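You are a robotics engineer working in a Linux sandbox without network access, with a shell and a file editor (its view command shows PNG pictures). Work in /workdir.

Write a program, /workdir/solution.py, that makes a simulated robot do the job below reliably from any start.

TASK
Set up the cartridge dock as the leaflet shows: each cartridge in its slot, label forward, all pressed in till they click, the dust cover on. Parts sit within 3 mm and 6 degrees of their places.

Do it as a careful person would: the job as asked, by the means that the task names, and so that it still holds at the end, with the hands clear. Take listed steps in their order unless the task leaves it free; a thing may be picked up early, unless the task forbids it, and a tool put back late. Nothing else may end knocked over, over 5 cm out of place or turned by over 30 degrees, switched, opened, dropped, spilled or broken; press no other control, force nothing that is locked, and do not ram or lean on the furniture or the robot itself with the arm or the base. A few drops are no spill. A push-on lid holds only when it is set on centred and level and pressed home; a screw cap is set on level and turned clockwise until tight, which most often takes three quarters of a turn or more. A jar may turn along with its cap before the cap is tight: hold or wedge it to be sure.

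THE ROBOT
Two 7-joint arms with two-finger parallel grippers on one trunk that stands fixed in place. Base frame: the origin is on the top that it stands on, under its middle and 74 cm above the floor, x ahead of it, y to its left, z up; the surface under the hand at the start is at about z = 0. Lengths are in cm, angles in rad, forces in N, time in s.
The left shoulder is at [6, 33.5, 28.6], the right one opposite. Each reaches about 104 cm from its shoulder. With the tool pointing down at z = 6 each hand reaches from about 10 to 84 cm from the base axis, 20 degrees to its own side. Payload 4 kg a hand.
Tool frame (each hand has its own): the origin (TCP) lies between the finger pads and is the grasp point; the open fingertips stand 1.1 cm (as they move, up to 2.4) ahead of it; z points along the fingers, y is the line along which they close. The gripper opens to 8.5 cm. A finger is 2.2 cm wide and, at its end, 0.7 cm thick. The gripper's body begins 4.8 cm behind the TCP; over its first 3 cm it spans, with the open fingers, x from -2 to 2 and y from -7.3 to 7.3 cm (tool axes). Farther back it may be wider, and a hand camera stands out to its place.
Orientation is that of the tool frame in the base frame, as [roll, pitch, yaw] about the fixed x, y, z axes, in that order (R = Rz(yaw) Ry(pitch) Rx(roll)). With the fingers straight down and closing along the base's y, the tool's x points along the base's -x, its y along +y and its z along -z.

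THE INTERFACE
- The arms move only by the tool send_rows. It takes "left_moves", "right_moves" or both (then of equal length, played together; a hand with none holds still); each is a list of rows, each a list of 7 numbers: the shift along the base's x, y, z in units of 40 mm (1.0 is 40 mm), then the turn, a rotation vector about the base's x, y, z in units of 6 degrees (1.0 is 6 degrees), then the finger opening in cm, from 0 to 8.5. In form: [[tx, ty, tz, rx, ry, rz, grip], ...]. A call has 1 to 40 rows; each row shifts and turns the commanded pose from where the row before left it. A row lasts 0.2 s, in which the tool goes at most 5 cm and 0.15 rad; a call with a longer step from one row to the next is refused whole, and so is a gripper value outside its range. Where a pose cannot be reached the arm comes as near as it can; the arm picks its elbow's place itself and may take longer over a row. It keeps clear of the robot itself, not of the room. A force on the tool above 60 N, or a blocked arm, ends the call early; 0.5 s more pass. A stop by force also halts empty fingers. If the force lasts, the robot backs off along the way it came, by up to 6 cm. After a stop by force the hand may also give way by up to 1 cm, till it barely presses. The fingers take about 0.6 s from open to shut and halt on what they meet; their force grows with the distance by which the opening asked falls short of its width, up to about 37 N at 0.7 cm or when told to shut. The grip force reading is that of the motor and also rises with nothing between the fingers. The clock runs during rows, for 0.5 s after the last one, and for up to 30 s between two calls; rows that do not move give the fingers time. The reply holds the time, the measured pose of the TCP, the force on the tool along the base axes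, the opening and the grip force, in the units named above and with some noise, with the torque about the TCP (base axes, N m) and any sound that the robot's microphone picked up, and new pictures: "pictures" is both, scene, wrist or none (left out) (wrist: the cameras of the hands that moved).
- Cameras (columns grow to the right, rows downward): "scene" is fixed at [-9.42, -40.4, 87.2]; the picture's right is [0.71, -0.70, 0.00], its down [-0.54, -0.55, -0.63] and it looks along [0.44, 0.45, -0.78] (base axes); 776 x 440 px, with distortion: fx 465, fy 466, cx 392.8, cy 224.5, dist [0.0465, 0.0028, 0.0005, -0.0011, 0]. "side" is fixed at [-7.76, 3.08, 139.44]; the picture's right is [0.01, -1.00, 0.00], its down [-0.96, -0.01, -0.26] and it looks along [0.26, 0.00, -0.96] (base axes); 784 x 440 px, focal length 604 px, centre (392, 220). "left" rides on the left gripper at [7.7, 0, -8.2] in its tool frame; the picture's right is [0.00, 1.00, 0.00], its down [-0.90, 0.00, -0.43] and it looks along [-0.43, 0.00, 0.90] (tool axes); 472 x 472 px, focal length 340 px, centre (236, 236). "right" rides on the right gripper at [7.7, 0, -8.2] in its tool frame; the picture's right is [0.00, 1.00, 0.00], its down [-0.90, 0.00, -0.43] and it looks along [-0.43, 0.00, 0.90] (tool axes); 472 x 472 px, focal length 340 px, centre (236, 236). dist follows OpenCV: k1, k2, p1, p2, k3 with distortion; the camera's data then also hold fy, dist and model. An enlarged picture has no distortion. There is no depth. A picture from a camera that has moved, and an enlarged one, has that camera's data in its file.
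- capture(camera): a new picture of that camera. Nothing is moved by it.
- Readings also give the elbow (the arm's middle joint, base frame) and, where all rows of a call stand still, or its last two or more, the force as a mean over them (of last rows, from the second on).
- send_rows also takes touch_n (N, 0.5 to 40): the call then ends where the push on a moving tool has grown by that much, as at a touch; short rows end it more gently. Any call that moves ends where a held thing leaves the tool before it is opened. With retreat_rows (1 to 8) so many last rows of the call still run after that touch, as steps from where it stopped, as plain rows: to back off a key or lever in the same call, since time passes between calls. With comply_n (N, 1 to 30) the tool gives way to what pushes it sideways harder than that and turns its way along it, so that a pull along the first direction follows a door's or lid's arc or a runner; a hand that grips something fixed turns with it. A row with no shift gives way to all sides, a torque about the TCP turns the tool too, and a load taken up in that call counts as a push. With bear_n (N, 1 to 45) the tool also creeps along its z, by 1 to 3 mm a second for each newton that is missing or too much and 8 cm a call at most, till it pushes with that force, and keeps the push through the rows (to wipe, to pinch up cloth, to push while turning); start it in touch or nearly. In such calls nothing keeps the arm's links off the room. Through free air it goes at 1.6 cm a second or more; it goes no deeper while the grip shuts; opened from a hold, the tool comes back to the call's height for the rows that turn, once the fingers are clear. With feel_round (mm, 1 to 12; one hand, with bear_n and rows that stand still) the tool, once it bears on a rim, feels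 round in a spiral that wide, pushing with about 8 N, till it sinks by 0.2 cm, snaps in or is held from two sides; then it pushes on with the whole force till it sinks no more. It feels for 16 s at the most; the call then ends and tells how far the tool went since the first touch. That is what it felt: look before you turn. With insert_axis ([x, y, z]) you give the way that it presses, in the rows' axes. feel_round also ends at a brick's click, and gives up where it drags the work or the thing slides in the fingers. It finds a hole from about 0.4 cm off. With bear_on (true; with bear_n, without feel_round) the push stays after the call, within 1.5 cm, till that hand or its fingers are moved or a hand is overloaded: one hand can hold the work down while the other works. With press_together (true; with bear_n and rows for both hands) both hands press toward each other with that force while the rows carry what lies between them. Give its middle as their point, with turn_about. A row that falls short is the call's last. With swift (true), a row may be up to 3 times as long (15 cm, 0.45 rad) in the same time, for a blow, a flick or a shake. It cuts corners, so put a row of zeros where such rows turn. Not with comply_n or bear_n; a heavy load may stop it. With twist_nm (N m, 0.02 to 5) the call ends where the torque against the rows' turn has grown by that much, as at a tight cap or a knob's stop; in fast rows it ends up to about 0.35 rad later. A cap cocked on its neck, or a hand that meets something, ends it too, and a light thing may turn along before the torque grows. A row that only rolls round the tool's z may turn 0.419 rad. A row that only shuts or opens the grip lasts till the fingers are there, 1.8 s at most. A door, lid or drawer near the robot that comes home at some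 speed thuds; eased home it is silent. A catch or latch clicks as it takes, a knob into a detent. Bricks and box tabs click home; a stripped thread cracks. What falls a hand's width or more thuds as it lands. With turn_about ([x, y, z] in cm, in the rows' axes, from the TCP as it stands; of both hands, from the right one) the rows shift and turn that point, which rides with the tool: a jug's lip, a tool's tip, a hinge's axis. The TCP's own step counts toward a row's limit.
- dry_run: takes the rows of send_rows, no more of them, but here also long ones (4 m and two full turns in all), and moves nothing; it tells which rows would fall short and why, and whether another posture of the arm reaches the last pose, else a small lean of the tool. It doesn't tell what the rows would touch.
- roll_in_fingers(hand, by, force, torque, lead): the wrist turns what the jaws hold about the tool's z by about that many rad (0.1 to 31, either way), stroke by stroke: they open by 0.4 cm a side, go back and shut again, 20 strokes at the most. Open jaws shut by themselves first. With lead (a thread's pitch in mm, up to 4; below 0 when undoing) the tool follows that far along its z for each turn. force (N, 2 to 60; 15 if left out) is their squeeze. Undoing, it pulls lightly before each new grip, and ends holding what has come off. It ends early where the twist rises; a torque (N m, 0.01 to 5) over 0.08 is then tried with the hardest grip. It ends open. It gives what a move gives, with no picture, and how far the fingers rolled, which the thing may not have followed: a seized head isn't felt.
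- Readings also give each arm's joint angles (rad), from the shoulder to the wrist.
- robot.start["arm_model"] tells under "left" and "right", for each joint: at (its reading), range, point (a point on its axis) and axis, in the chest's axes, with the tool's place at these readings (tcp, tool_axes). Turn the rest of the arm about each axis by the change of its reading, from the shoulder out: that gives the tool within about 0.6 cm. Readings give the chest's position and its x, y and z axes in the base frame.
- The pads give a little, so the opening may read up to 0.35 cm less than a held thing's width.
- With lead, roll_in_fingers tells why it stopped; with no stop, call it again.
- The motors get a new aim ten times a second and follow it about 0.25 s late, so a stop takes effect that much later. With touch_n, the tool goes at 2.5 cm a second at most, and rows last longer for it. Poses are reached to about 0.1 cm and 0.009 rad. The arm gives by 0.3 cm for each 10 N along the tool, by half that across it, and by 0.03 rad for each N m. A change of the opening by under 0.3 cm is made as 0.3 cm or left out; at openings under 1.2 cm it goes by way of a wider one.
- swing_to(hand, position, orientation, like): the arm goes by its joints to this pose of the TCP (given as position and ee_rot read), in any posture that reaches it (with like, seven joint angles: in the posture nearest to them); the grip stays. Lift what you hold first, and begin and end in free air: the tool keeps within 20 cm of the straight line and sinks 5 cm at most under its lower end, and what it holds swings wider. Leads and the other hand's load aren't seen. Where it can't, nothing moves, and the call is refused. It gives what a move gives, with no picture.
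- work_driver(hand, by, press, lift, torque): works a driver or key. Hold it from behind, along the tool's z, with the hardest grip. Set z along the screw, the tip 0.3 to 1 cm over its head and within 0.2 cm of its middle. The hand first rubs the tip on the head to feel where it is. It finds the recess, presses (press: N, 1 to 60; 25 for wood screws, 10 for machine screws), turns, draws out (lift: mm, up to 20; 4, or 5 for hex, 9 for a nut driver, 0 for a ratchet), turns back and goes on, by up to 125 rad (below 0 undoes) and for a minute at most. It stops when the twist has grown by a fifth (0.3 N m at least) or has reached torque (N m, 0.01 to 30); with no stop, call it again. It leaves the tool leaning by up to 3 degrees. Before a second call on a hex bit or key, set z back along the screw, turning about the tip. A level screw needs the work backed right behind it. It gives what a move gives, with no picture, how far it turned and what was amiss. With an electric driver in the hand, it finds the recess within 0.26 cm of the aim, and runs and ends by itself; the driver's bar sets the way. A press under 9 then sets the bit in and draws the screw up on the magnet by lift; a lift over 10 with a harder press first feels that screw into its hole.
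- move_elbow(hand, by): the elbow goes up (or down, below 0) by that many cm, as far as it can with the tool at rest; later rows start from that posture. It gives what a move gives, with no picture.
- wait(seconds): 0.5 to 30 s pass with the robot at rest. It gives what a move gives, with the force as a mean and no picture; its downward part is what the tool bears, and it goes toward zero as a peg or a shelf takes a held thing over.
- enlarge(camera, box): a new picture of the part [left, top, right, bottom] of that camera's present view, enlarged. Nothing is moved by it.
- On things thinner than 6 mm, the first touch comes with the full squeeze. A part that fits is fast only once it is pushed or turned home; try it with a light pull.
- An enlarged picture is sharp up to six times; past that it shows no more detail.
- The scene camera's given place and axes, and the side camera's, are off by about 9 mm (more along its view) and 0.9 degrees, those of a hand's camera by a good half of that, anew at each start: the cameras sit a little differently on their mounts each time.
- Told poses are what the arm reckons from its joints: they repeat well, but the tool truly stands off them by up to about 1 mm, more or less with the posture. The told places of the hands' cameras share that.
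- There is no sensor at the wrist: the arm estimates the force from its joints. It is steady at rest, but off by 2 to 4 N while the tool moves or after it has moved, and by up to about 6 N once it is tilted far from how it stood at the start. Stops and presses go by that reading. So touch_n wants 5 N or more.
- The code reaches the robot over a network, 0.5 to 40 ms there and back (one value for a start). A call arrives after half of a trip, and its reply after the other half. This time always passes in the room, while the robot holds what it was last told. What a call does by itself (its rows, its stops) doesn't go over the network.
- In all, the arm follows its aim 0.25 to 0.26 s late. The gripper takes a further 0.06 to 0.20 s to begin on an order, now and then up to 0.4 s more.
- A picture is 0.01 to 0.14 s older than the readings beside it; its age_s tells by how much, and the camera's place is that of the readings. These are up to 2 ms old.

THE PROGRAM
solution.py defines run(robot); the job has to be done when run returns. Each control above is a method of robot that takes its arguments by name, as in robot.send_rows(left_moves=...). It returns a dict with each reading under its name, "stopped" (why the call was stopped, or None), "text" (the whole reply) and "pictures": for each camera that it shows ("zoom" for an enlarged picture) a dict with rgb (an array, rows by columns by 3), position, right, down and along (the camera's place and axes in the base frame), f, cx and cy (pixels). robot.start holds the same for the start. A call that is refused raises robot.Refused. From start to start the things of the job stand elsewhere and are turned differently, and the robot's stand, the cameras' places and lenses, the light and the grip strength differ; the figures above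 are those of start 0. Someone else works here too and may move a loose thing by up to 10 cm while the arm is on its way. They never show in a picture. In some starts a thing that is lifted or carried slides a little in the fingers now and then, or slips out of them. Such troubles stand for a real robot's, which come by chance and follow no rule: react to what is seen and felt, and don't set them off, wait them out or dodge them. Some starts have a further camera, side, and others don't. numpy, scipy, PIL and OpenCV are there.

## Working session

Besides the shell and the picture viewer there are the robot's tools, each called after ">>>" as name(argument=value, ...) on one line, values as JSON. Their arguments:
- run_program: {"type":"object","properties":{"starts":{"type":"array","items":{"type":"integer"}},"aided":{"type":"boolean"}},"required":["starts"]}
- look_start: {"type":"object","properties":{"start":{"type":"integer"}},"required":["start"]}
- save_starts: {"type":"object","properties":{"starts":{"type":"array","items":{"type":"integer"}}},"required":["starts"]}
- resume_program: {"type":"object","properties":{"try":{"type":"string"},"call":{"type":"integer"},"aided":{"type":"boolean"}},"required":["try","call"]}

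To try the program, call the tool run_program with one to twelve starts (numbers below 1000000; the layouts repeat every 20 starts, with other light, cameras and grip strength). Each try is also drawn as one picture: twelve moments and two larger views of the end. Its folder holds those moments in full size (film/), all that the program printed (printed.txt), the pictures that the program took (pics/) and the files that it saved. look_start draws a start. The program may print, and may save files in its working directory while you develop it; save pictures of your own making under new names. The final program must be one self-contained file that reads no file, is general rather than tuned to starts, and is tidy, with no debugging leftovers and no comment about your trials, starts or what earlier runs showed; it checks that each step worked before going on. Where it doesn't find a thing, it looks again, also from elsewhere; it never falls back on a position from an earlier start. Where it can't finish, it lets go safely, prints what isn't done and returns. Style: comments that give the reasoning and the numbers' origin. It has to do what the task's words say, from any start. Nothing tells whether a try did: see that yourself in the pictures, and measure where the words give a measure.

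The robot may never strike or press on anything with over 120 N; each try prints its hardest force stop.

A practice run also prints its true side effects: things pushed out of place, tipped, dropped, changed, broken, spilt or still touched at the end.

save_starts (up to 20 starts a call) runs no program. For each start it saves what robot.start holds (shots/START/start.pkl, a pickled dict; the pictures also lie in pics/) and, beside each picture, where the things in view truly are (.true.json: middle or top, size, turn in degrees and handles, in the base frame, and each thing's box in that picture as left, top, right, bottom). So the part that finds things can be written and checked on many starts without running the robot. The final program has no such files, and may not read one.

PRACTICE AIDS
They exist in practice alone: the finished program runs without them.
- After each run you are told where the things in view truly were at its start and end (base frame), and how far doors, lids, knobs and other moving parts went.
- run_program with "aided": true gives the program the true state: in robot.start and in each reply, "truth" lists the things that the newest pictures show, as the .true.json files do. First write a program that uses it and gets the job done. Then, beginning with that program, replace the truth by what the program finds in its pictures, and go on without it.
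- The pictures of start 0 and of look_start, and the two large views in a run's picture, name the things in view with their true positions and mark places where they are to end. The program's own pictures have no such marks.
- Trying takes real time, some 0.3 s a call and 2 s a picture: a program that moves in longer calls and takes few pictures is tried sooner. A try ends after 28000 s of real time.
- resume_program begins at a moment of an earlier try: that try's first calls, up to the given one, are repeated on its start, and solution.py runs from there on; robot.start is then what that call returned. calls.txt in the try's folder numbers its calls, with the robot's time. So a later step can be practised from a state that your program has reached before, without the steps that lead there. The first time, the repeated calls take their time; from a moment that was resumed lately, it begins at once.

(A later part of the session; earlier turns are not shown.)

```bash
cd /workdir && cat src/40_arms.py src/45_things.py
```

```text
# ----------------------------------------------------------------------------- moving the arms
class Setback(Exception):
    """A step did not work out; the caller looks again and tries anew."""


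class Arm:
    """One arm: its readings, its last orders and what it holds."""

    def __init__(self, name, start):
        self.name = name
        self.side = 1 if name == "left" else -1
        self.chain = Chain(start["arm_model"][name], pose(np.array(start["chest axes"]).T, start["chest position"]))
        self.foot = np.array(string_of_balls(self.chain.base + 2 * Z, self.chain.base + 24 * Z, 5.2, 9))
        self.offset = np.zeros(3)   # from the tool's told place to its true one
        self.read(start)
        self.aim = self.tool
        self.opening = 8.5
        self.mount = np.eye(4)      # from the camera's told pose to its true one
        self.white = np.ones(3)     # the colour that this camera shows for white
        self.held = None            # the part in the fingers
        self.grip = None            # the tool's pose in that part's frame
        self.other = None

    def read(self, reply):
        def value(key):
            return np.array(reply[f"{self.name}_{key}"], float)

        self.tool = pose(Rot.from_euler("xyz", value("ee_rot")).as_matrix(), value("position") + self.offset)
        self.q, self.force, self.gap = value("joint angles"), value("contact_force"), float(value("finger_gap"))

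    def correct(self, change):
        """Takes in that the arm truly stands this much off its told place."""
        self.offset = self.offset + change
        self.chain.points = self.chain.points + change
        self.chain.tool, self.tool, self.aim = (shift(change) @ T for T in (self.chain.tool, self.tool, self.aim))

    def balls(self, q=None, opening=None):
        """The links and the hand, in the postures q."""
        tool, joints, _ = self.chain.forward(self.q[None] if q is None else q)
        return link_balls(joints), place_balls(tool, hand_balls(round(self.gap if opening is None else opening, 1)))

    def body(self, q=None, opening=None):
        """All balls of the arm in one posture."""
        links, hand = self.balls(None if q is None else q[None], opening)
        return np.vstack([self.foot, links[0], hand[0]])

    def load(self, q):
        tool = self.chain.forward(q)[0]
        return place_balls(tool @ np.linalg.inv(self.grip), self.held.balls)


class Mover:
    """Plans and runs the arms' moves, clear of the room, of each other and of what is on the table."""

    def __init__(self, robot, obstacles):
        self.robot = robot
        self.obstacles = obstacles
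        self.left, self.right = self.arms = [Arm(name, robot.start) for name in ("left", "right")]
        self.left.other, self.right.other = self.right, self.left
        self.random = np.random.default_rng(0)

    def call(self, control, **arguments):
        try:
            reply = getattr(self.robot, control)(**arguments)
        except self.robot.Refused as refusal:
            raise Setback(f"{control} was refused: {refusal}") from None
        if "left_position" in reply:
            for arm in self.arms:
                arm.read(reply)
        return reply

    @staticmethod
    def rest_posture(arm):
        """Upper arm upright and hand high, so that the other hand reaches the table under it."""
        q = np.array([0.35 * arm.side, -0.3, 0, 1.5, 0, 1.6, 0]) * arm.chain.signs
        q[6] = np.clip(arm.q[6], -2.6, 2.6)
        if abs(arm.q[4]) > np.pi / 2:       # a wrist that is flipped over stays so
            q[4:6] = 2.9 * np.sign(arm.q[4]), -q[5]
        return q

    def room_gap(self, arm, q, other=None, opening=None):
        """The least gap between the arm and the room, the mast, its own foot or the other arm."""
        links, hand = arm.balls(q, opening)
        both = np.concatenate([links, hand], axis=1)
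        around = np.vstack([MAST, arm.other.body() if other is None else other])
        own = np.concatenate([np.tile(arm.foot, (len(q), 1, 1)), links[:, :7]], axis=1)
        return np.min([gap_to_boxes(both, ROOM), gap_to_balls(both, around), gap_to_balls(hand, own),
                       gap_to_boxes(links, self.obstacles()) - 1], axis=0)

    def free_gap(self, arm, q, other=None, opening=None):
        """As room_gap, and the hand and its load have to clear the things on the table by 1 cm more."""
        boxes = self.obstacles()
        gap = np.minimum(self.room_gap(arm, q, other, opening), gap_to_boxes(arm.balls(q, opening)[1], boxes) - 1)
        if arm.held:
            load = arm.load(q)
            around = np.vstack([MAST, arm.foot, arm.other.body() if other is None else other])
            gap = np.min([gap, gap_to_boxes(load, boxes + ROOM) - 0.5, gap_to_balls(load, around)], axis=0)
        return gap

    def effort(self, arm, q, start=None):
        """What a posture costs: the way there, joints near their stops and an upper arm that leans back."""
        way = np.abs(q - (arm.q if start is None else start))
        return (way.max(axis=1) + 0.15 * way.sum(axis=1) + 6 * np.maximum(0.3 - arm.chain.slack(q), 0)
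                + 4 * np.maximum(-q[:, 1] - 0.1, 0) + np.maximum(np.abs(q[:, 0]) - 1.5, 0))

    def posture(self, arm, goal, other=None, margin=2.0):
        """The cheapest posture in free air for a tool pose, with its cost, or None."""
        q = arm.chain.solve(goal)
        cost = self.effort(arm, q)
        for batch in np.array_split(np.argsort(cost)[:16], 4):
            if len(batch):
                free = batch[self.free_gap(arm, q[batch], other) > margin]
                if len(free):
                    return q[free[0]], cost[free[0]]
        return None

    def reach_in(self, arm, goal, away, opening, other=None, start=None, margin=0.8):
        """Postures for a straight move between goal and goal shifted by away: (outer, inner, cost) or None."""
        inner = arm.chain.solve(goal)
        inner = inner[np.argsort(self.effort(arm, inner, start))[:18]]
        if not len(inner):
            return None
        q, gap, sound = inner, self.room_gap(arm, inner, other, opening), np.ones(len(inner), bool)
        for share in (1 / 3, 2 / 3, 1):
            before = q
            q, arrived = arm.chain.refine(q, shift(share * np.asarray(away)) @ goal, steps=4)
            sound &= arrived & (arm.chain.slack(q) > 0.06) & (np.abs(q - before).max(axis=1) < 0.35)
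            gap = np.minimum(gap, self.room_gap(arm, q, other, opening))
        cost = (self.effort(arm, q, start) + 0.7 * np.maximum(3 - gap, 0)
                + 6 * np.maximum(0.25 - arm.chain.slack(inner), 0))
        cost[~sound | (gap < margin)] = np.inf
        best = cost.argmin()
        return (q[best], inner[best], cost[best]) if np.isfinite(cost[best]) else None

    def route(self, arm, goal):
        """Postures to pass through to the goal, or None; a blocked way is bent round its tightest spot."""
        ends = list(zip((arm.q, goal), self.free_gap(arm, np.array([arm.q, goal]))))

        def shortfall(q):
            # An end of the way may lie closer to things than the 2 cm that are kept in between.
            need = np.min([np.minimum(gap - 0.3 + 2 * np.abs(q - end).max(axis=1), 2) for end, gap in ends], axis=0)
            return need - self.free_gap(arm, q)

        def tightest(a, b):
            q = np.linspace(a, b, int(np.abs(b - a) @ [20, 20, 12, 16, 10, 10, 5]) + 3)
            for batch in (q[1::4], q):
                lack = shortfall(batch)
                if lack.max() > 0:
                    return batch[lack.argmax()]
            return None

        def connect(a, b, depth):
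            spot = tightest(a, b)
            if spot is None:
                return [a, b]
            if depth == 0:
                return None
            vias = spot + self.random.normal(0, 1, (160, 7)) * np.linspace(0.08, 0.6, 160)[:, None]
            vias = vias[arm.chain.slack(vias) > 0.1]
            vias = vias[self.free_gap(arm, vias) > 4]
            length = sum(np.abs(vias - end).max(axis=1) + 0.3 * np.linalg.norm(vias - end, axis=1) for end in (a, b))
            vias = vias[np.argsort(length)]
            for deeper, count in ((0, 12), (depth - 1, 3))[:depth]:
                for via in vias[:count]:
                    first = connect(a, via, deeper)
                    second = first and connect(via, b, deeper)
                    if second:
                        return first + second[1:]
            return None

        return connect(arm.q, goal, 3) if ends[1][1] > -1.5 else None

    def swing(self, arm, goal):
        """Goes by the joints to a posture; the other arm steps aside if it is in the way."""
        stops = self.route(arm, goal)
        if stops is None and not arm.other.held and not self.at_rest(arm.other):
            self.rest(arm.other)
            stops = self.route(arm, goal)
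        if stops is None:
            raise Setback(f"the {arm.name} arm finds no clear way")
        for a, b in zip(stops, stops[1:]):
            self.swing_leg(arm, a, b)

    def swing_leg(self, arm, a, b):
        if np.abs(b - a).max() < 0.004:
            return
        tools = arm.chain.forward(np.linspace(a, b, 9))[0]
        path = tools[:, :3, 3]
        # swing_to allows 20 cm of bulge and 5 cm of sag; well within that it goes straight by the joints.
        if (np.linalg.norm(path - np.linspace(path[0], path[-1], 9), axis=1).max() > 14
                or path[:, 2].min() < path[[0, -1], 2].min() - 3.5):
            self.swing_leg(arm, a, (a + b) / 2)
            return self.swing_leg(arm, (a + b) / 2, b)
        reply = self.call("swing_to", hand=arm.name, position=(path[-1] - arm.offset).tolist(), like=b.tolist(),
                          orientation=Rot.from_matrix(tools[-1, :3, :3]).as_euler("xyz").tolist())
        arm.aim = tools[-1]
        if reply["stopped"] or apart(arm.tool, arm.aim)[0] > 1:
            arm.aim = arm.tool
            raise Setback(f"the {arm.name} arm's swing ended early ({reply['stopped']})")

    def at_rest(self, arm):
        return np.abs(arm.q - self.rest_posture(arm)).max() < 0.3

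    def rest(self, arm):
        if not self.at_rest(arm):
            stops = self.route(arm, self.rest_posture(arm))
            if stops is None:
                raise Setback(f"the {arm.name} arm finds no clear way to its rest")
            for a, b in zip(stops, stops[1:]):
                self.swing_leg(arm, a, b)

    def rows(self, arm, goal=None, opening=None, step=2.0, still=0, **options):
        """A straight move at step cm a row, then some still rows; gives the robot's reply."""
        goal = arm.aim if goal is None else goal
        arm.opening = arm.opening if opening is None else float(np.clip(opening, 0, 8.5))
        way = goal[:3, 3] - arm.aim[:3, 3]
        spin = np.degrees(Rot.from_matrix(goal[:3, :3] @ arm.aim[:3, :3].T).as_rotvec())
        count = int(np.clip(np.ceil(max(np.linalg.norm(way) / step, np.linalg.norm(spin) / 5)), 1, 40 - still))
        # A row counts shifts in units of 4 cm and turns in units of 6 degrees.
        moves = [[*(way / count / 4).tolist(), *(spin / count / 6).tolist(), arm.opening]] * count
        moves += [[0, 0, 0, 0, 0, 0, arm.opening]] * still
        reply = self.call("send_rows", **{f"{arm.name}_moves": moves}, **options)
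        arm.aim = arm.tool if reply["stopped"] or "bear_n" in options else goal
        return reply

    def line(self, arm, goal, step=2.0, **options):
        """A straight move that has to arrive."""
        reply = self.rows(arm, goal, step=step, **options)
        distance, angle = apart(arm.tool, goal)
        if reply["stopped"] or distance > 0.5 or angle > 3:
            arm.aim = arm.tool
            raise Setback(f"the {arm.name} hand fell {distance:.1f} cm short ({reply['stopped']})")

    def fingers(self, arm, opening):
        if abs(opening - arm.opening) > 0.01:
            self.rows(arm, opening=opening, still=1)


# ----------------------------------------------------------------------------- the things of the job
# All sizes were measured in enlarged hand-camera pictures and by closing the fingers on the parts.
class Solid:
    """A convex piece of a thing, in one material: a box with rounded edges, or a cylinder round z."""

    def __init__(self, centre, size, tone, bevel=0.0, cylinder=False):
        self.tone, self.size = tone, np.array(size, float)
        self.box = shift(centre), self.size
        if cylinder:
            vertices = [(*p, z) for p in circle(32) * size[0] / 2 for z in (-size[2] / 2, size[2] / 2)]
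        else:
            signs, inner = corners((0, 0, 0), 2), corners((0, 0, 0), self.size - 2 * np.asarray(bevel))
            outwards = unit(list(itertools.product((0, 1), repeat=3))[1:])
            vertices = (inner[:, None] + signs[:, None] * outwards * bevel).reshape(-1, 3)
        self.vertices = np.unique(np.round(vertices, 4), axis=0) + centre
        # Spots on the surface, about half a centimetre apart; each normal is as long as its spot's area.
        spots, normals = [], []
        for axis, sign in itertools.product(range(3), (-1, 1)):
            counts = np.clip(np.round(self.size / 0.5), 1, 12).astype(int)
            counts[axis] = 1
            face = (np.indices(counts).reshape(3, -1).T + 0.5) / counts - 0.5
            face[:, axis] = sign / 2
            spots.append(face * self.size)
            normals += [sign * np.eye(3)[axis] * np.delete(self.size, axis).prod() / len(face)] * len(face)
        spots, normals = np.vstack(spots), np.array(normals)
        if cylinder:
            spots[:, :2] = unit(spots[:, :2]) * np.abs(spots[:, :2]).max(axis=1, keepdims=True)
            side = normals[:, 2] == 0
            normals[side, :2] = unit(spots[side, :2]) * np.linalg.norm(normals[side], axis=1, keepdims=True)
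        wanted = np.linalg.norm(normals, axis=1) > 0
        self.spots, self.normals = spots[wanted] + centre, normals[wanted]


QUARTER_TURNS = [pose(R) for R in Rot.create_group("O").as_matrix().round()]


class Thing:
    """A thing made of solids, the first being its body, and of flat marks on that body."""

    def __init__(self, name, solids, marks=(), outlined=1):
        self.name, self.solids, self.marks = name, solids, marks
        self.body = solids[0]
        self.outlined = solids[:outlined]       # the solids whose outlines give its pose
        for mark in marks:
            if mark.tone != "pit":
                bare = gap_to_boxes(np.pad(self.body.spots, ((0, 0), (0, 1)))[:, None], [mark.box]) > 0.15
                self.body.spots, self.body.normals = self.body.spots[bare], self.body.normals[bare]
        # The turns that leave the body's outline as it is; the other solids and the marks tell them apart.
        self.twins = np.array([T for T in QUARTER_TURNS if np.allclose(np.abs(T[:3, :3]) @ self.body.size, self.body.size)])
        self.vertices = np.vstack([solid.vertices for solid in solids])
        self.pose = None        # where it is believed to be
        self.views = []         # the pictures that this belief rests on

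    def boxes(self, T=None, opaque=False):
        T = self.pose if T is None else T
        return [(T @ solid.box[0], solid.size) for solid in self.solids
                if solid.tone != "hole" and not (opaque and solid.tone == "glass")]

    def lowest(self, T):
        return (self.vertices @ np.swapaxes(T[..., 2:3, :3], -1, -2))[..., 0].min(axis=-1) + T[..., 2, 3]


BOARD_TOP, HOLDER_TOP, DECK = 0.9, 2.0, 4.3
# The dock's frame lies in the middle of its deck, with x to the back and y to the left.
SLOTS = [(x, 2.4 + y, 0) for x in (2.3, -2.3) for y in (5.4, 0, -5.4)]
LINK, SHAFT, RIM = (3.0, -9.4, 0), (-2.8, -9.4, 0), (0, 2.4, 0)


def make_dock():
    holes = [Solid(slot, (1.08, 3.48, 0), "hole") for slot in SLOTS] + [Solid(LINK, (0.53, 1.28, 0), "hole")]
    rim = [Solid(np.add(RIM, (5.05 * side, 0, 0.25)), (0.3, 17.9, 0.5), None) for side in (-1, 1)]
    rim += [Solid(np.add(RIM, (0, 8.8 * side, 0.25)), (10.4, 0.3, 0.5), None) for side in (-1, 1)]
    return Thing("dock", [Solid((0, 0, -0.75), (12, 24, 1.5), "white", (0.9, 0.9, 0.05)), *holes, *rim,
                          Solid((0, 0, -2.45), (12, 24, 1.9), None), Solid(np.add(SHAFT, 0.6 * Z), (0.6, 0.6, 1.2), None)],
                 outlined=8)


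def make_board():
    return Thing("board", [Solid((0, 0, -BOARD_TOP / 2), (32, 66, BOARD_TOP), "board")])


def make_leaflet():
    """An A3 sheet on a stand; its frame lies in the middle of the foot of its face, with z up the face."""
    return Thing("leaflet", [Solid((0, 0, 14.85), (0, 42, 29.7), "white"), Solid((3.2, 0, 14.85), (6, 42, 29.7), None)])


def make_holder(size):
    return Thing("holder", [Solid((0, 0, (BOARD_TOP - HOLDER_TOP) / 2), (*size, HOLDER_TOP - BOARD_TOP), "black")])


def make_cartridge(colour):
    """Its frame lies in the middle of the body and is turned as in the dock: the label looks along -x."""
    return Thing(colour + " cartridge",
                 [Solid((0, 0, 0), (1.6, 4.2, 4.2), colour, 0.15), Solid((0, 0, -2.8), (1.0, 3.4, 1.4), "black")],
                 [Solid((-0.8, 0, 0), (0, 3.4, 3.2), "pale"), Solid((-0.35, 0, 2.1), (0.5, 3.5, 0), "pale")])


def make_stick():
    return Thing("link stick", [Solid((0, 0, 0), (0.9, 1.8, 3.4), "pink", 0.15), Solid((0, 0, -2.3), (0.45, 1.2, 1.2), "pale")])


def make_knob():
    return Thing("knob", [Solid((0, 0, 0), (2.75, 2.75, 1.8), "black", cylinder=True)], [Solid((0, 0, -0.9), (0.4, 0.4, 0), "pit")])


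def make_cover():
    return Thing("dust cover", [Solid((0, 0, 0), (1.4, 3.6, 1.4), "black", 0.3), Solid((0, 0, -3.4), (9.6, 17, 5.4), "glass")], outlined=2)
```

```bash
cd /workdir && cat src/50_views.py src/55_fit.py
```

```text
# ----------------------------------------------------------------------------- pictures
# Hue of each plastic once white is balanced, how far it may stray, and the saturations between which it
# begins to count. Blue has to beat the board (up to 0.38) and orange the wooden table (up to 0.48).
COLOURS = {"purple": (267, 22, 0.15, 0.28), "yellow": (49, 14, 0.42, 0.60), "green": (128, 40, 0.10, 0.22),
           "red": (-2, 13, 0.30, 0.48), "blue": (226, 17, 0.37, 0.50), "orange": (21, 15, 0.47, 0.60),
           "pink": (-24, 17, 0.18, 0.32)}


def ramp(value, zero, one):
    return np.clip((value - zero) / (one - zero), 0, 1)


def hidden(eye, points, boxes):
    """Which points lie behind one of the boxes, seen from the eye."""
    covered = np.zeros(points.shape[:-1], bool)
    for T, size in boxes:
        start, way = (eye - T[:3, 3]) @ T[:3, :3], (points - eye) @ T[:3, :3] + 1e-9
        middle, half = -start / way, np.asarray(size) / 2 / np.abs(way)
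        enter, leave = (middle - half).max(axis=-1), (middle + half).min(axis=-1)
        covered |= (enter < leave) & (enter < 0.993) & (leave > 0)
    return covered


class View:
    """One picture from a hand camera, with all that is needed to measure in it."""

    def __init__(self, picture, arm):
        self.arm, self.tool, self.rgb = arm, arm.tool, picture["rgb"]
        axes = np.column_stack([picture["right"], picture["down"], picture["along"]])
        self.told = pose(Rot.from_matrix(axes).as_matrix(), picture["position"])
        self.f, self.middle = picture["f"], np.array([picture["cx"], picture["cy"]]) - 0.5
        links, hand = (balls[0] for balls in arm.balls())
        self.fingers = np.split(hand[:2 * FINGER_BALLS], 2)
        self.robot = np.vstack([links, arm.foot, arm.other.body(), MAST])
        self.develop()

    def develop(self):
        """Applies the camera's white balance and its place."""
        self.image = cv2.GaussianBlur(self.rgb.astype(np.float32), (0, 0), 0.8) / self.arm.white.astype(np.float32)
        self.tones = {}
        self.place()

    def place(self):
        """Applies the camera's place on its mount and blanks out the robot."""
        self.camera = shift(self.arm.offset) @ self.told @ self.arm.mount
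        self.eye = self.camera[:3, 3]
        self.clear = np.zeros(self.rgb.shape[:2], np.uint8)
        self.clear[2:-20, 2:-2] = 1         # the palm shows in the lowest rows
        for balls in [*self.robot[:, None], *(part for finger in self.fingers for part in np.split(finger, [29]))]:
            balls = balls[self.depth(balls[:, :3]) > balls[:, 3]]
            if len(balls):
                rim = balls[:, None, :3] + (balls[:, None, 3:] + 0.08) * (circle(12) @ self.camera[:3, :2].T)
                self.blank(self.clear, rim.reshape(-1, 3))

    def blank(self, mask, points):
        cv2.fillConvexPoly(mask, cv2.convexHull(self.project(points).round().astype(np.int32)), 0)

    def depth(self, points):
        return (points - self.eye) @ self.camera[:3, 2]

    def project(self, points):
        local = (points - self.eye) @ self.camera[:3, :3]
        return (local[..., :2] / np.maximum(local[..., 2:], 0.5) * self.f + self.middle).astype(np.float32)

    def rays(self, pixels):
        return np.concatenate([(pixels - self.middle) / self.f, np.ones(pixels.shape[:-1] + (1,))], axis=-1)

    @staticmethod
    def sample(image, pixels):
        values = cv2.remap(image, pixels.reshape(-1, pixels.shape[-2], 2), None, cv2.INTER_LINEAR)
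        return values.reshape(pixels.shape[:-1] + image.shape[2:])

    def sees(self, points):
        return self.sample(self.clear, self.project(points)) > 0

    def tone(self, name):
        """A map, from 0 to 1, of how much each pixel looks like this material."""
        if name not in self.tones:
            self.tones[name] = self.classify(name).astype(np.float32)
        return self.tones[name]

    def classify(self, name):
        r, g, b = cv2.split(self.image)
        if name == "value":
            return np.maximum(np.maximum(r, g), b)
        if name == "least":
            return np.minimum(np.minimum(r, g), b)
        if name == "hue":
            return np.degrees(np.arctan2(0.866 * (g - b), r - (g + b) / 2))
        if name == "saturation":    # the 0.03 keeps the grain of black things from passing for colour
            return (self.tone("value") - self.tone("least")) / (self.tone("value") + 0.03)
        if name == "shade":         # brightness against the surroundings, over 5 cm at the table's distance
            size = int(5 * self.f / max(self.eye[2] - 2, 12)) | 1
            return self.tone("value") / (cv2.morphologyEx(self.tone("value"), cv2.MORPH_CLOSE, np.ones((size, size))) + 1e-3)
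        saturation = self.tone("saturation")
        if name in COLOURS or name == "board":
            hue, spread, low, high = COLOURS.get(name, (216, 25, 0.08, 0.22))
            return ramp(np.abs((self.tone("hue") - hue + 180) % 360 - 180), spread, spread * 0.6) * ramp(saturation, low, high)
        grey = ramp(saturation, 0.30, 0.16)
        if name == "black":
            # A shadow is as dark as glossy black plastic, but it keeps its colour. Where two colours meet,
            # they mix to a thin grey line, which the opening removes.
            black = np.maximum(ramp(self.tone("shade"), 0.85, 0.62) * grey,
                               ramp(self.tone("shade"), 0.52, 0.34) * ramp(saturation, 0.55, 0.4))
            return cv2.morphologyEx(black, cv2.MORPH_OPEN, np.ones((3, 3)))
        if name == "glass":         # the cover pulls whatever lies behind it towards a middle grey
            return cv2.GaussianBlur(1.5 - 3.5 * saturation - 3 * np.maximum(self.tone("least") - 0.5, 0), (0, 0), 1.0)
        if name == "pit":           # a small hole that is darker still than the black plastic round it
            value = cv2.GaussianBlur(self.tone("value"), (0, 0), 1.0)
            size = int(1.1 * self.f / max(self.eye[2] - 2, 12)) | 1
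            return ramp(value / (cv2.morphologyEx(value, cv2.MORPH_CLOSE, np.ones((size, size))) + 1e-3), 0.9, 0.65)
        if name == "hole":
            return ramp(self.tone("shade"), 0.9, 0.6)
        if name == "pale":
            return grey * ramp(self.tone("value"), 0.25, 0.42)
        return grey * ramp(self.tone("least"), 0.40, 0.62)      # white


def balance(views):
    """The colour of white in these views. The white deck may be overexposed; the blue board never is."""
    pixels = np.vstack([view.rgb[::4, ::4][view.clear[::4, ::4] > 0] for view in views]).astype(float)
    order = np.argsort((pixels[:, 2] + 1) / (pixels[:, 0] + 1))
    board = np.median(pixels[order[int(0.86 * len(order)):int(0.97 * len(order))]], axis=0)
    return board / [0.478, 0.596, 0.75]     # the board's colour, measured against the deck

# ----------------------------------------------------------------------------- fitting models to pictures
ANY, FLAT = (0, 1, 2, 3, 4, 5), (0, 1, 5)       # which shifts (0-2) and turns (3-5) a fit may use


def trace(view, solid, T, reach, blockers):
    """Looks across the solid's outline for its edge in the picture, up to reach cm to each side.

    Gives, for each visible point of the outline: the point, the normal of the plane through the eye and the
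    edge, the point's distance from that plane, how sure that distance is, and whether an edge was found.
    """
    vertices = apply(T, solid.vertices)
    if view.depth(vertices).min() < 1.5:
        return np.zeros((0, 9))
    pixels = view.project(vertices)
    ring = cv2.convexHull(pixels, returnPoints=False)[:, 0]
    ring = np.append(ring, ring[0])
    sides = np.diff(pixels[ring], axis=0)
    arc = np.concatenate([[0], np.cumsum(np.linalg.norm(sides, axis=1))])
    count = int(np.clip(arc[-1] / 4, 8, 120))
    side, share = np.divmod(np.interp((np.arange(count) + 0.5) / count * arc[-1], arc, np.arange(len(arc))), 1)
    side = side.astype(int)
    points = vertices[ring[side]] + share[:, None] * (vertices[ring[side + 1]] - vertices[ring[side]])
    visible = view.sees(points)
    visible[visible] = ~hidden(view.eye, points[visible], blockers)
    if not visible.any():
        return np.zeros((0, 9))
    points, along = points[visible], unit(sides[side[visible]])
    outward, at, scale = along[:, ::-1] * [1, -1], view.project(points), view.f / view.depth(points)
    width = int(np.clip(reach * np.median(scale), 2, 60))
    steps = np.arange(-width - 4, width + 5)
    lines = (at[:, None] + outward[:, None] * steps[:, None]).astype(np.float32)
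    colour, tone, clear = (view.sample(image, lines) for image in (view.image, view.tone(solid.tone), view.clear))
    # The edge is where the colour changes fastest, among the places where the material ends.
    ends = np.clip(tone[:, :-6] - tone[:, 6:], 0, 1) * clear[:, :-6] * clear[:, 6:]
    strength = np.linalg.norm(colour[:, 4:-2] - colour[:, 2:-4], axis=2) * np.sqrt(ends)
    k = 1 + (strength * np.exp(-0.5 * (steps[3:-3] / (width + 2)) ** 2))[:, 1:-1].argmax(axis=1)
    before, peak, after = (strength[np.arange(len(k)), k + i] for i in (-1, 0, 1))
    offset = steps[3:-3][k] + np.clip(0.5 * (after - before) / np.maximum(2 * peak - before - after, 1e-6), -1, 1)
    found = (peak > 0.008) & (ends[np.arange(len(k)), k] > 0.2) & (np.abs(offset) < width + 0.5)
    edge = at + outward * offset[:, None]
    normals = unit(np.cross(view.rays(edge), view.rays(edge + along))) @ view.camera[:3, :3].T
    # An edge is good to about half a pixel; the arm's told pose and the models add 0.3 mm.
    return np.column_stack([points, normals, ((points - view.eye) * normals).sum(axis=1), np.hypot(0.5 / scale, 0.03), found])


def trace_thing(view, thing, T, reach, blockers):
    own = thing.boxes(T, opaque=True)
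    return np.vstack([trace(view, solid, T, reach, list(blockers) + (own[1:] if solid is thing.body else own[:1]))
                      for solid in thing.outlined])


def leverage(edges, origin):
    """How each edge distance changes with a small shift and turn of the thing, in the axes of origin."""
    normals = edges[:, 3:6] @ origin[:3, :3]
    return np.hstack([normals, np.cross((edges[:, :3] - origin[:3, 3]) @ origin[:3, :3], normals)])


def robust_step(J, edges, reach, damping):
    """The least-squares step that brings the outlines on to their edges, deaf to stray edges."""
    distance, sigma, found = edges[:, 6:].T
    step = np.zeros(J.shape[1])
    for tolerance in (reach / 2, reach / 3, reach / 5, reach / 5):
        weight = found / sigma ** 2 / (1 + ((distance + J @ step) / np.maximum(1.5 * sigma, tolerance)) ** 2) ** 2
        step = -np.linalg.solve(J.T @ (J * weight[:, None]) + np.diag(damping), J.T @ (weight * distance))
    return step


def fit(thing, T, views, reaches, blockers=(), free=ANY, axes=None):
    """Moves the pose T until the thing's outlines lie on the edges in the views."""
    free = list(free)
    for reach in reaches:
        edges = np.vstack([trace_thing(view, thing, T, reach, blockers) for view in views])
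        origin = pose(axes, T[:3, 3])
        step = np.zeros(6)
        step[free] = robust_step(leverage(edges, origin)[:, free], edges, reach, np.array([20, 20, 20, 150, 150, 150])[free])
        T = origin @ twist(step) @ np.linalg.inv(origin) @ T
    return T


def support(thing, T, views, blockers=()):
    """The share of the visible outline that lies on an edge, and how many of its points are visible."""
    edges = np.vstack([trace_thing(view, thing, T, 0.3, blockers) for view in views])
    good = (edges[:, 8] > 0) & (np.abs(edges[:, 6]) < 2.5 * edges[:, 7])
    return good.sum() / max(len(edges), 1), len(edges)


def evidence(thing, poses, views, blockers=()):
    """For each pose: the area in cm² that shows the right material less the area that doesn't, and their sum."""
    gain, seen = np.zeros(len(poses)), np.zeros(len(poses))
    R, origins = poses[:, :3, :3], poses[:, None, :3, 3]
    for solid in [*thing.solids, *thing.marks]:
        if solid.tone in ("glass", None):
            continue
        points = solid.spots @ R.transpose(0, 2, 1) + origins
        others = [other.box for other in thing.solids if other is not solid and other.tone not in ("hole", "glass")]
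        for view in views:
            eye = (view.eye - origins) @ R
            area = np.maximum((solid.normals * unit(eye - solid.spots)).sum(axis=-1), 0) * view.sees(points)
            if area.any():
                area *= ~hidden(eye, solid.spots, others) & ~hidden(view.eye, points, blockers)
                area *= view.f / 10 / np.maximum(view.depth(origins), 20)       # near views count for more
                gain += (area * (2 * view.sample(view.tone(solid.tone), view.project(points)) - 1)).sum(axis=1)
                seen += area.sum(axis=1)
    return gain, seen


def calibrate(dock, views):
    """Finds the dock's pose together with each camera's place on its mount and each arm's offset."""
    arms = list(dict.fromkeys(view.arm for view in views))
    for reach in (1.8, 1.4, 1.0, 0.7, 0.5, 0.3, 0.2, 0.15):
        edges, J, origin = [], [], shift(dock.pose[:3, 3])
        for view in views:
            edges.append(trace_thing(view, dock, dock.pose, reach, ()))
            moved = leverage(edges[-1], origin)
            own = -np.hstack([leverage(edges[-1], view.camera), moved[:, :2]])
            J.append(np.hstack([moved[:, FLAT], *(own * (arm is view.arm) for arm in arms)]))
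        damping = [1, 1, 150] + [20, 20, 20, 4e4, 4e4, 4e4, 500, 500] * len(arms)
        step = robust_step(np.vstack(J), np.vstack(edges), reach, damping)
        dock.pose = origin @ twist([step[0], step[1], 0, 0, 0, step[2]]) @ np.linalg.inv(origin) @ dock.pose
        for arm, change in zip(arms, step[3:].reshape(-1, 8)):
            arm.mount = arm.mount @ twist(change)
            arm.correct(np.append(change[6:], 0))
        for view in views:
            view.place()
```

```bash
cd /workdir && cat src/60_scene.py c2.py dev.py coll.py
```

```text
# ----------------------------------------------------------------------------- finding things
def table_grid(step, z):
    """Points over all of the table that the hands can reach."""
    x, y = np.meshgrid(np.arange(4, 66, step), np.arange(-59, 60, step), indexing="ij")
    return np.stack([x, y, np.full(x.shape, z)], axis=-1)


def unexplained(view, things):
    """The pixels of a view that show neither the robot nor one of these things."""
    mask = view.clear.copy()
    for T, size in [box for thing in things for box in thing.boxes(opaque=True)] + ROOM[3:]:
        points = apply(T, corners((0, 0, 0), np.add(size, 0.2)))
        if view.depth(points).min() > 1:
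            view.blank(mask, points)
    return mask


def match_plan(views, tone, z, step, weight, radius, yaws, known=()):
    """Lays a pattern, weight(x, y), on the views as seen from above at the height z.

    Gives the best score at each grid point (1 is a full match), and the poses that go with them.
    """
    grid = table_grid(step, z)
    total, count = np.zeros((2,) + grid.shape[:2], np.float32)
    for view in views:
        pixels = view.project(grid)
        seen = view.sample(unexplained(view, known), pixels)
        total += seen * (2 * view.sample(view.tone(tone), pixels) - 1)
        count += seen
    plan, n = total / np.maximum(count, 1), int(radius / step)
    around = np.stack([*np.mgrid[-n:n + 1, -n:n + 1] * step, np.zeros((2 * n + 1,) * 2)], axis=-1)
    scores = []
    for yaw in yaws:
        kernel = weight(*np.moveaxis(apply(turn(Z, -yaw), around), -1, 0)[:2]).astype(np.float32)
        scores.append(cv2.filter2D(plan, -1, kernel / np.abs(kernel).sum(), borderType=cv2.BORDER_CONSTANT))
    best = np.argmax(scores, axis=0)
    return np.max(scores, axis=0), lambda i: shift(grid.reshape(-1, 3)[i]) @ turn(Z, yaws[best.flat[i]])


def beyond(x, y, size):
    """How far points lie outside a rectangle round the origin; below 0 they are inside."""
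    return np.maximum(np.abs(x) - size[0] / 2, np.abs(y) - size[1] / 2)


def blobs(views, masks, part, count):
    """The places on and over the table where the views agree on a patch of the part's material."""
    grid = np.array([table_grid(0.7, z) for z in np.arange(0.7, 11.5, 0.7)])
    total, seen = np.zeros((2,) + grid.shape[:3], np.float32)
    for view, mask in zip(views, masks):
        width = 0.3 * part.body.size.max() * view.f / max(view.eye[2] - 2, 12) / 4
        patch = cv2.resize(view.tone(part.body.tone) * mask, None, fx=0.25, fy=0.25, interpolation=cv2.INTER_AREA)
        response = cv2.GaussianBlur(patch, (0, 0), width) - cv2.GaussianBlur(patch, (0, 0), 2.5 * width)
        pixels = view.project(grid)
        there = view.sample(view.clear, pixels)
        total += there * np.sqrt(np.maximum(view.sample(response, (pixels - 1.5) / 4), 0))
        seen += there
    score = total / (seen + 0.7)
    tops = np.flatnonzero((score == ndimage.maximum_filter(score, (9, 7, 7))) & (score > 0.1))
    return grid.reshape(-1, 3)[tops[np.argsort(-score.flat[tops])[:count]]]


# Poses to start a fit from: each face up, level or leaning by 30 degrees, at every 15 degrees round.
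ATTITUDES = np.array([turn(Z, yaw) @ lean @ face for face in (np.eye(4), turn(X, 90), turn(Y, 90))
                      for lean in (np.eye(4), turn(X, 30), turn(X, -30), turn(Y, 30), turn(Y, -30))
                      for yaw in range(0, 180, 15)])


class Scene:
    """What is known of the things on the table."""

    def __init__(self, parts):
        self.parts, self.holders = parts, []
        self.dock, self.board, self.leaflet = make_dock(), make_board(), make_leaflet()

    def things(self, without=()):
        return [thing for thing in [self.dock, self.board, self.leaflet, *self.holders, *self.parts]
                if thing.pose is not None and thing not in without]

    def boxes(self, without=(), opaque=False):
        return [box for thing in self.things(without) for box in thing.boxes(opaque=opaque)]

    def blockers(self, thing, T):
        """The boxes that may hide a part of this thing from a camera above."""
        ball = np.append(T[:3, 3], np.linalg.norm(thing.vertices, axis=1).max())[None]
        return [box for box in self.boxes((thing, self.board), opaque=True) if gap_to_boxes(ball, [box]) < 6]

    def find_dock(self, views, yaws):
        def pattern(x, y):
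            slot = np.min([beyond(x - sx, y - sy, (1.1, 3.5)) for sx, sy, _ in SLOTS], axis=0) < 0
            out = beyond(x, y, self.dock.body.size)
            return np.select([slot, out < 0, out < 2], [-3, 1, -1])

        scores, place = match_plan(views, "white", DECK, 0.4, pattern, 17, yaws)
        return place(scores.argmax()) if scores.max() > 0.4 else None

    def find_board(self, views):
        def pattern(x, y):
            out = beyond(x, y, self.board.body.size)
            return -np.sign(out) * (np.abs(out) < 3)

        scores, place = match_plan(views, "board", BOARD_TOP, 0.6, pattern, 42, np.arange(-90, 90, 3))
        self.board.pose = fit(self.board, place(scores.argmax()), views, (1.5, 0.8, 0.4, 0.2), self.dock.boxes(), FLAT)

    def find_leaflet(self, views):
        """It stands beyond the board and leans back by 27 degrees."""
        poses = np.array([shift((x, y, 0)) @ turn(Y, 27) for x in np.arange(46, 56, 2) for y in np.arange(-30, 40, 2)])
        T = poses[evidence(self.leaflet, poses, views)[0].argmax()]
        T = fit(self.leaflet, T, views, (3, 3, 2, 1.5, 0.8, 0.4), free=FLAT)
        self.leaflet.pose = T if support(self.leaflet, T, views)[0] > 0.3 else None

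    def find_holders(self, views):
        """The black frames that are fixed on the board: one size for cartridges and one for the stick."""
        for size in ((2.8, 4.8), (1.9, 2.8)):
            def pattern(x, y):
                out = beyond(x, y, size)
                return np.select([out < -0.9, out < -0.7, out < 0, out < 0.7], [-1, 0, 1, -0.5])

            known = self.things((self.board, self.leaflet))
            scores, place = match_plan(views, "black", HOLDER_TOP, 0.2, pattern, 3.6, np.arange(0, 180, 10), known)
            tops = np.flatnonzero((scores == ndimage.maximum_filter(scores, 13)) & (scores > 0.3))
            for top in tops[np.argsort(-scores.flat[tops])]:
                holder, T = make_holder(size), place(top)
                blockers = self.blockers(holder, T)
                T = fit(holder, T, views, (0.5, 0.3, 0.2), blockers, FLAT)
                gain, seen = evidence(holder, T[None], views, blockers)
                on_board = beyond(*np.linalg.solve(self.board.pose, T[:, 3])[:2], self.board.body.size) < -1
                if (on_board and support(holder, T, views, blockers)[0] > 0.55 and gain[0] > 0.3 * seen[0]
                        and all(apart(T, other.pose)[0] > 2.5 for other in self.holders)):
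                    holder.pose = T
                    self.holders.append(holder)

    def turn_right(self, part, T, views, blockers):
        """Of the poses that give the same outline, the one that the plug, label or hole speaks for."""
        poses = T @ part.twins
        gain, seen = evidence(part, poses, views, blockers)
        # What the pictures leave open stays as it is, or else is taken to stand upright.
        score = gain + 1e-4 * np.trace(part.twins, axis1=1, axis2=2) + 0.003 * seen.max() * poses[:, 2, 2]
        return poses[score.argmax()]

    def rate(self, part, T, views, blockers):
        """How well a pose explains the views; 0 if the part is not plainly there."""
        (gain,), (seen,) = evidence(part, T[None], views, blockers)
        share, count = support(part, T, views, blockers)
        return gain * share if share > 0.45 and count > 15 and gain > 0.35 * seen and part.lowest(T) > -0.7 else 0

    def examine(self, part, centre, views):
        """The best pose for a part near this centre, and its rating."""
        views = [view for view in views if view.sees(centre + corners((0, 0, 0), 2)).any()]
        best, rating = shift(centre), 0
        blockers = self.blockers(part, best)
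        for _ in range(2):
            poses = shift(best[:3, 3]) @ (ATTITUDES[:, None] @ part.twins[None]).reshape(-1, 4, 4)
            gain = evidence(part, poses, views)[0].reshape(len(ATTITUDES), -1)
            poses = poses.reshape(gain.shape + (4, 4))[np.arange(len(gain)), gain.argmax(axis=1)]
            for T in poses[np.argsort(-gain.max(axis=1))[:4]]:
                T = fit(part, T, views, (1.0, 0.7), blockers, free=(0, 1, 2))
                T = self.turn_right(part, fit(part, T, views, (0.8, 0.6, 0.4), blockers), views, blockers)
                T = fit(part, T, views, (0.4, 0.25, 0.2), blockers)
                if (new := self.rate(part, T, views, blockers)) > rating:
                    best, rating = T, new
        return best, rating, views

    def search(self, part, views):
        """Looks for a part all over these views; gives the likeliest place, even if it was not found there."""
        black = part.body.tone == "black"
        masks = [unexplained(view, self.things((part, self.board)) if black else ()) for view in views]
        centres = blobs(views, masks, part, 4 if black else 2)
        for centre in centres:
            T, rating, used = self.examine(part, centre, views)
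            if rating and sum(view.sees(T[None, :3, 3])[0] for view in used) >= 2:
                part.pose, part.views = T, used
                return centre
        return centres[0] if len(centres) else None
from dev import *
import k as S,time
def setup(s):
    V,arms,T=views(s,S)
    sv=[v for n,v in V.items() if n.startswith('survey')]
    for a in arms.values(): a.white=S.balance([v for v in sv if v.arm is a])
    for v in V.values(): v.develop()
    parts=[S.make_cartridge(c) for c in 'purple yellow green red blue orange'.split()]+[S.make_stick(),S.make_knob(),S.make_cover()]
    sc=S.Scene(parts)
    sc.dock.pose=sc.find_dock(sv,np.arange(0,360,5))
    cv=[v for n,v in V.items() if n.startswith(('cal','survey'))]
    S.calibrate(sc.dock,cv)
    for v in V.values(): v.place()
    sc.find_board(cv); sc.find_leaflet(cv)
    return V,arms,T,sc,cv
def err(p,T):
    t=T[{'knob':'selector knob'}.get(p.name,p.name.replace(' cartridge',''))]
    if p.pose is None: return 'LOST'
    c=S.apply(p.pose,(p.vertices.min(0)+p.vertices.max(0))/2); tilt=S.angle_between(p.pose[:3,2],S.Z)
    yaw=(np.degrees(np.arctan2(p.pose[1,1],p.pose[0,1]))-t['yaw']+90)%180-90
    return f"{np.round(c-t['centre'],2).tolist()} t{tilt-t['tilt']:.0f} y{yaw if p.name!='knob' else 0:.0f}"
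if __name__=='__main__':
  ims=[]
  for s in range(20,30):
    t0=time.time(); V,arms,T,sc,cv=setup(s); t1=time.time()
    print(s,(sc.dock.pose[:2,3]-T['cartridge dock']['centre'][:2]).round(2),[a.offset[:2].round(2) for a in arms.values()],np.round([S.support(sc.dock,sc.dock.pose,[v])[0] for v in cv if v.name[0]=='c'],2),'board',(sc.board.pose[:2,3]-T['blue project board']['centre'][:2]).round(2),'leaf',None if sc.leaflet.pose is None else (sc.leaflet.pose[:2,3]-T['dock leaflet']['centre'][:2]).round(1))
    for p in sc.parts[:7]: sc.search(p,cv)
    t2=time.time(); sc.find_holders(cv); t3=time.time()
    for p in sc.parts[:6:-1]: sc.search(p,cv)
    print('   ',len(sc.holders),[p.name[:3]+' '+err(p,T) for p in sc.parts],np.diff([t0,t1,t2,t3,time.time()]).round(1))
    if s in(20,22,26,29): ims+=[draw(S,V[n],[(t,t.pose) for t in sc.things()],sc=1.3) for n in('survey_left1','survey_left2','survey_right2')]
  sheet(ims,3,1)
import pickle,json,glob,cv2,numpy as np
from scipy.spatial.transform import Rotation as Rot
np.set_printoptions(precision=3,suppress=True,linewidth=170)
def load(s): return pickle.load(open(f'shots/{s}/start.pkl','rb'))
def truth(s):
    T={}
    for f in glob.glob(f'shots/{s}/pics/*.true.json'):
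        for t in json.load(open(f))['things']: T[t['name'].replace(' design cartridge','')]=t
    return T
def ray(p,uv):
    K=np.array([[p['f'],0,p['cx']],[0,p.get('fy',p['f']),p['cy']],[0,0,1]])
    x=cv2.undistortPoints(np.array([[uv]],float),K,np.array(p.get('dist',np.zeros(5)),float))[0,0]
    return x[0]*p['right']+x[1]*p['down']+p['along']
def hit(p,uv,val,ax=2):
    d=ray(p,uv); return p['position']+d*(val-p['position'][ax])/d[ax]
def fk(m,q):
    R=np.eye(3); t=np.zeros(3); P=[]
    for a,pt,q0,qi in zip(m['axis'],m['point'],m['at'],q):
        pt=np.array(pt); P.append(R@pt+t)
        r=Rot.from_rotvec(np.array(a)/np.linalg.norm(a)*(qi-q0)).as_matrix()
        t=R@(pt-r@pt)+t; R=R@r
    P.append(R@np.array(m['tcp'])+t)
    return np.array(P)+[0,0,28.59],R@np.array(m['tool_axes']).T
def data(s):
    d=pickle.load(open(sorted(glob.glob(f'runs/*_start{s}/data.pkl'))[0],'rb'))
    for v in d['views']: v['rgb']=cv2.imdecode(v['rgb'],1)
    return d
def sheet(ims,nc,sc=1,out='tmp/m.png',rgb=True):
    ims=[np.dstack([i]*3) if i.ndim==2 else i for i in ims]
    ims=[np.clip(i*255,0,255).astype('u1') if i.dtype!=np.uint8 else i for i in ims]
    h,w=ims[0].shape[:2]; h=int(h*sc); w=int(w*sc)
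    ims=[cv2.resize(i,(w,h),interpolation=cv2.INTER_CUBIC if sc>1 else cv2.INTER_AREA) for i in ims]
    while len(ims)%nc: ims.append(ims[0]*0)
    m=np.vstack([np.hstack(ims[j:j+nc]) for j in range(0,len(ims),nc)])
    cv2.imwrite(out,m[:,:,::-1] if rgb else m)
def views(s,S,d=None):
    d=d or data(s); arms={n:S.Arm(n,d['start']) for n in('left','right')}; arms['left'].other,arms['right'].other=arms['right'],arms['left']
    V={}
    for a in arms.values(): a.white=np.array([228.,203,193])
    for v in d['views']:
        for n,a in arms.items(): a.q,a.tool,a.gap=v['q'][n],v['T'][n],v['gap'][n]
        V[v['name']]=S.View(v,arms[v['hand']]); V[v['name']].name=v['name']
    return V,arms,d['truth']
def draw(S,v,things,im=None,sc=2):
    im=cv2.resize(np.ascontiguousarray(v.rgb),None,fx=sc,fy=sc,interpolation=cv2.INTER_CUBIC) if im is None else im
    for t,T in things:
        if T is None: continue
        for s in list(t.solids)+list(t.marks):
            P=S.apply(T,s.vertices)
            if v.depth(P).min()<1.5: continue
            h=cv2.convexHull((((v.project(P)+.5)*sc-.5)*8).astype('i4'))
            cv2.polylines(im,[h],True,(0,255,255) if s is t.body else (255,255,0),1,cv2.LINE_AA,3)
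    return im
def crop(S,v,things,c,half=6,n=300):
    u=v.project(np.array(c)[None])[0]; r=half*v.f/v.depth(np.array(c)); sc=n/2/r
    im=draw(S,v,things,sc=sc); return cv2.getRectSubPix(im,(n,n),tuple(map(float,(u+.5)*sc)))

import pickle,time
GAZE = shift([7.7, 0, -8.2]) @ turn(Y, -11.5) @ turn(Z, 90)
def run(robot):
    boxes=[TABLE,block((8,50),(-45,52),(0,7.8)),(shift([57,8,13.3])@turn(Y,27),(1,80,30))]
    m=Mover(robot,lambda:boxes); L,R=m.arms
    truth={}; views=[]
    def snap(a,name):
        m.call('wait',seconds=.5)
        o=robot.capture(camera=a.name); p=dict(o['pictures'][a.name])
        tr=o.get('truth',[]); tr=tr['things'] if isinstance(tr,dict) else tr
        for t in tr: truth[t['name'].replace(' design cartridge','')]=t
        p['rgb']=cv2.imencode('.png',p['rgb'])[1]
        p.update(name=name,hand=a.name,q={k.name:k.q for k in m.arms},T={k.name:k.tool for k in m.arms},gap={k.name:k.gap for k in m.arms},truth=o.get('truth'))
        views.append(p); pickle.dump(dict(views=views,truth=truth,start={k:v for k,v in robot.start.items() if k!='pictures'}),open('data.pkl','wb'))
    def look(a,target,along,dist,rights,name):
        along=unit(along); c=[]
        for r in rights:
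            T=frame(np.cross(along,r),along,np.array(target)-dist*along)@np.linalg.inv(GAZE)
            if (p:=m.posture(a,T)): c.append((p[1],p[0],r))
        if not c: print('no view',name); return
        _,q,r=min(c,key=lambda x:x[0]); m.swing(a,q); snap(a,name); return r
    for a in (L,R):
        m.rest(a.other); s=a.side
        for i,(y,x,ax) in enumerate(((40,32,-.1),(23,30,.1),(6,32,-.1))):
            r=look(a,(x,3+s*(y+2),0),(ax,0,-1),36,(X,-X),f'survey_{a.name}{i}')
        d=np.array(truth['cartridge dock']['centre'])+[0,1,1.1] if 'cartridge dock' in truth else (36,4,4.3)
        r=look(a,d,(0,0,-1),20,(X,-X),f'cal_{a.name}0')
        look(a,d,(.5,0,-1),20,(Y,-Y),f'cal_{a.name}1')
        look(a,d,(0,0,-1),20,(-r,),f'cal_{a.name}2')
    print(m.call('wait',seconds=.5)['time_s'],{k:(t['centre'],t['yaw'],t['tilt']) for k,t in truth.items()})
    rng=np.random.default_rng(int(abs(sum(truth['blue']['centre'])*100)) if 'blue' in truth else 0)
    names=[n for n in truth if n in 'purple yellow green red blue orange'.split()]
    pick=list(rng.choice(names,2,replace=False))+[n for n in('selector knob','dust cover') if n in truth]
    del boxes[1]; boxes.append(block((16,49),(-35,41),(0,2)))
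    if 'dust cover' in truth:
        t=truth['dust cover']; boxes.append((shift(t['centre'])@turn(Z,t['yaw']),(17,9.6,6.8)))
    boxes.append((shift(truth['cartridge dock']['centre']),(12,24,4.6)))
    boxes.append(block((8,28),(-30,40),(0,5.6)))
    for n in pick:
        t=truth[n]; c=np.array(t['centre']); w=turn(Z,t['yaw']+(90 if n=='dust cover' or (c[2]>3) else 0))[:3,0]
        c=c+Z*(4.7 if n=='dust cover' else 2.7 if c[2]>3 else 1.7); op=3.2 if c[2]>5 else 4.2 if 'knob' in n else 5.4
        cand=[]
        for a in m.arms:
            for sg in(1,-1):
                T=frame(sg*w,-Z,c+4.5*Z)
                r=m.reach_in(a,T,5*Z,op,other=a.other.body(m.rest_posture(a.other)))
                if r: cand.append((r[2],a,T,r[0]))
        if not cand: print('no hover',n); continue
        _,a,T,q=min(cand,key=lambda x:x[0])
        try:
            m.rest(a.other); m.swing(a,q); m.fingers(a,op); snap(a,'hover_'+n); m.line(a,T); snap(a,'low_'+n); m.line(a,shift(5*Z)@T)
        except Setback as e: print(n,e)
```

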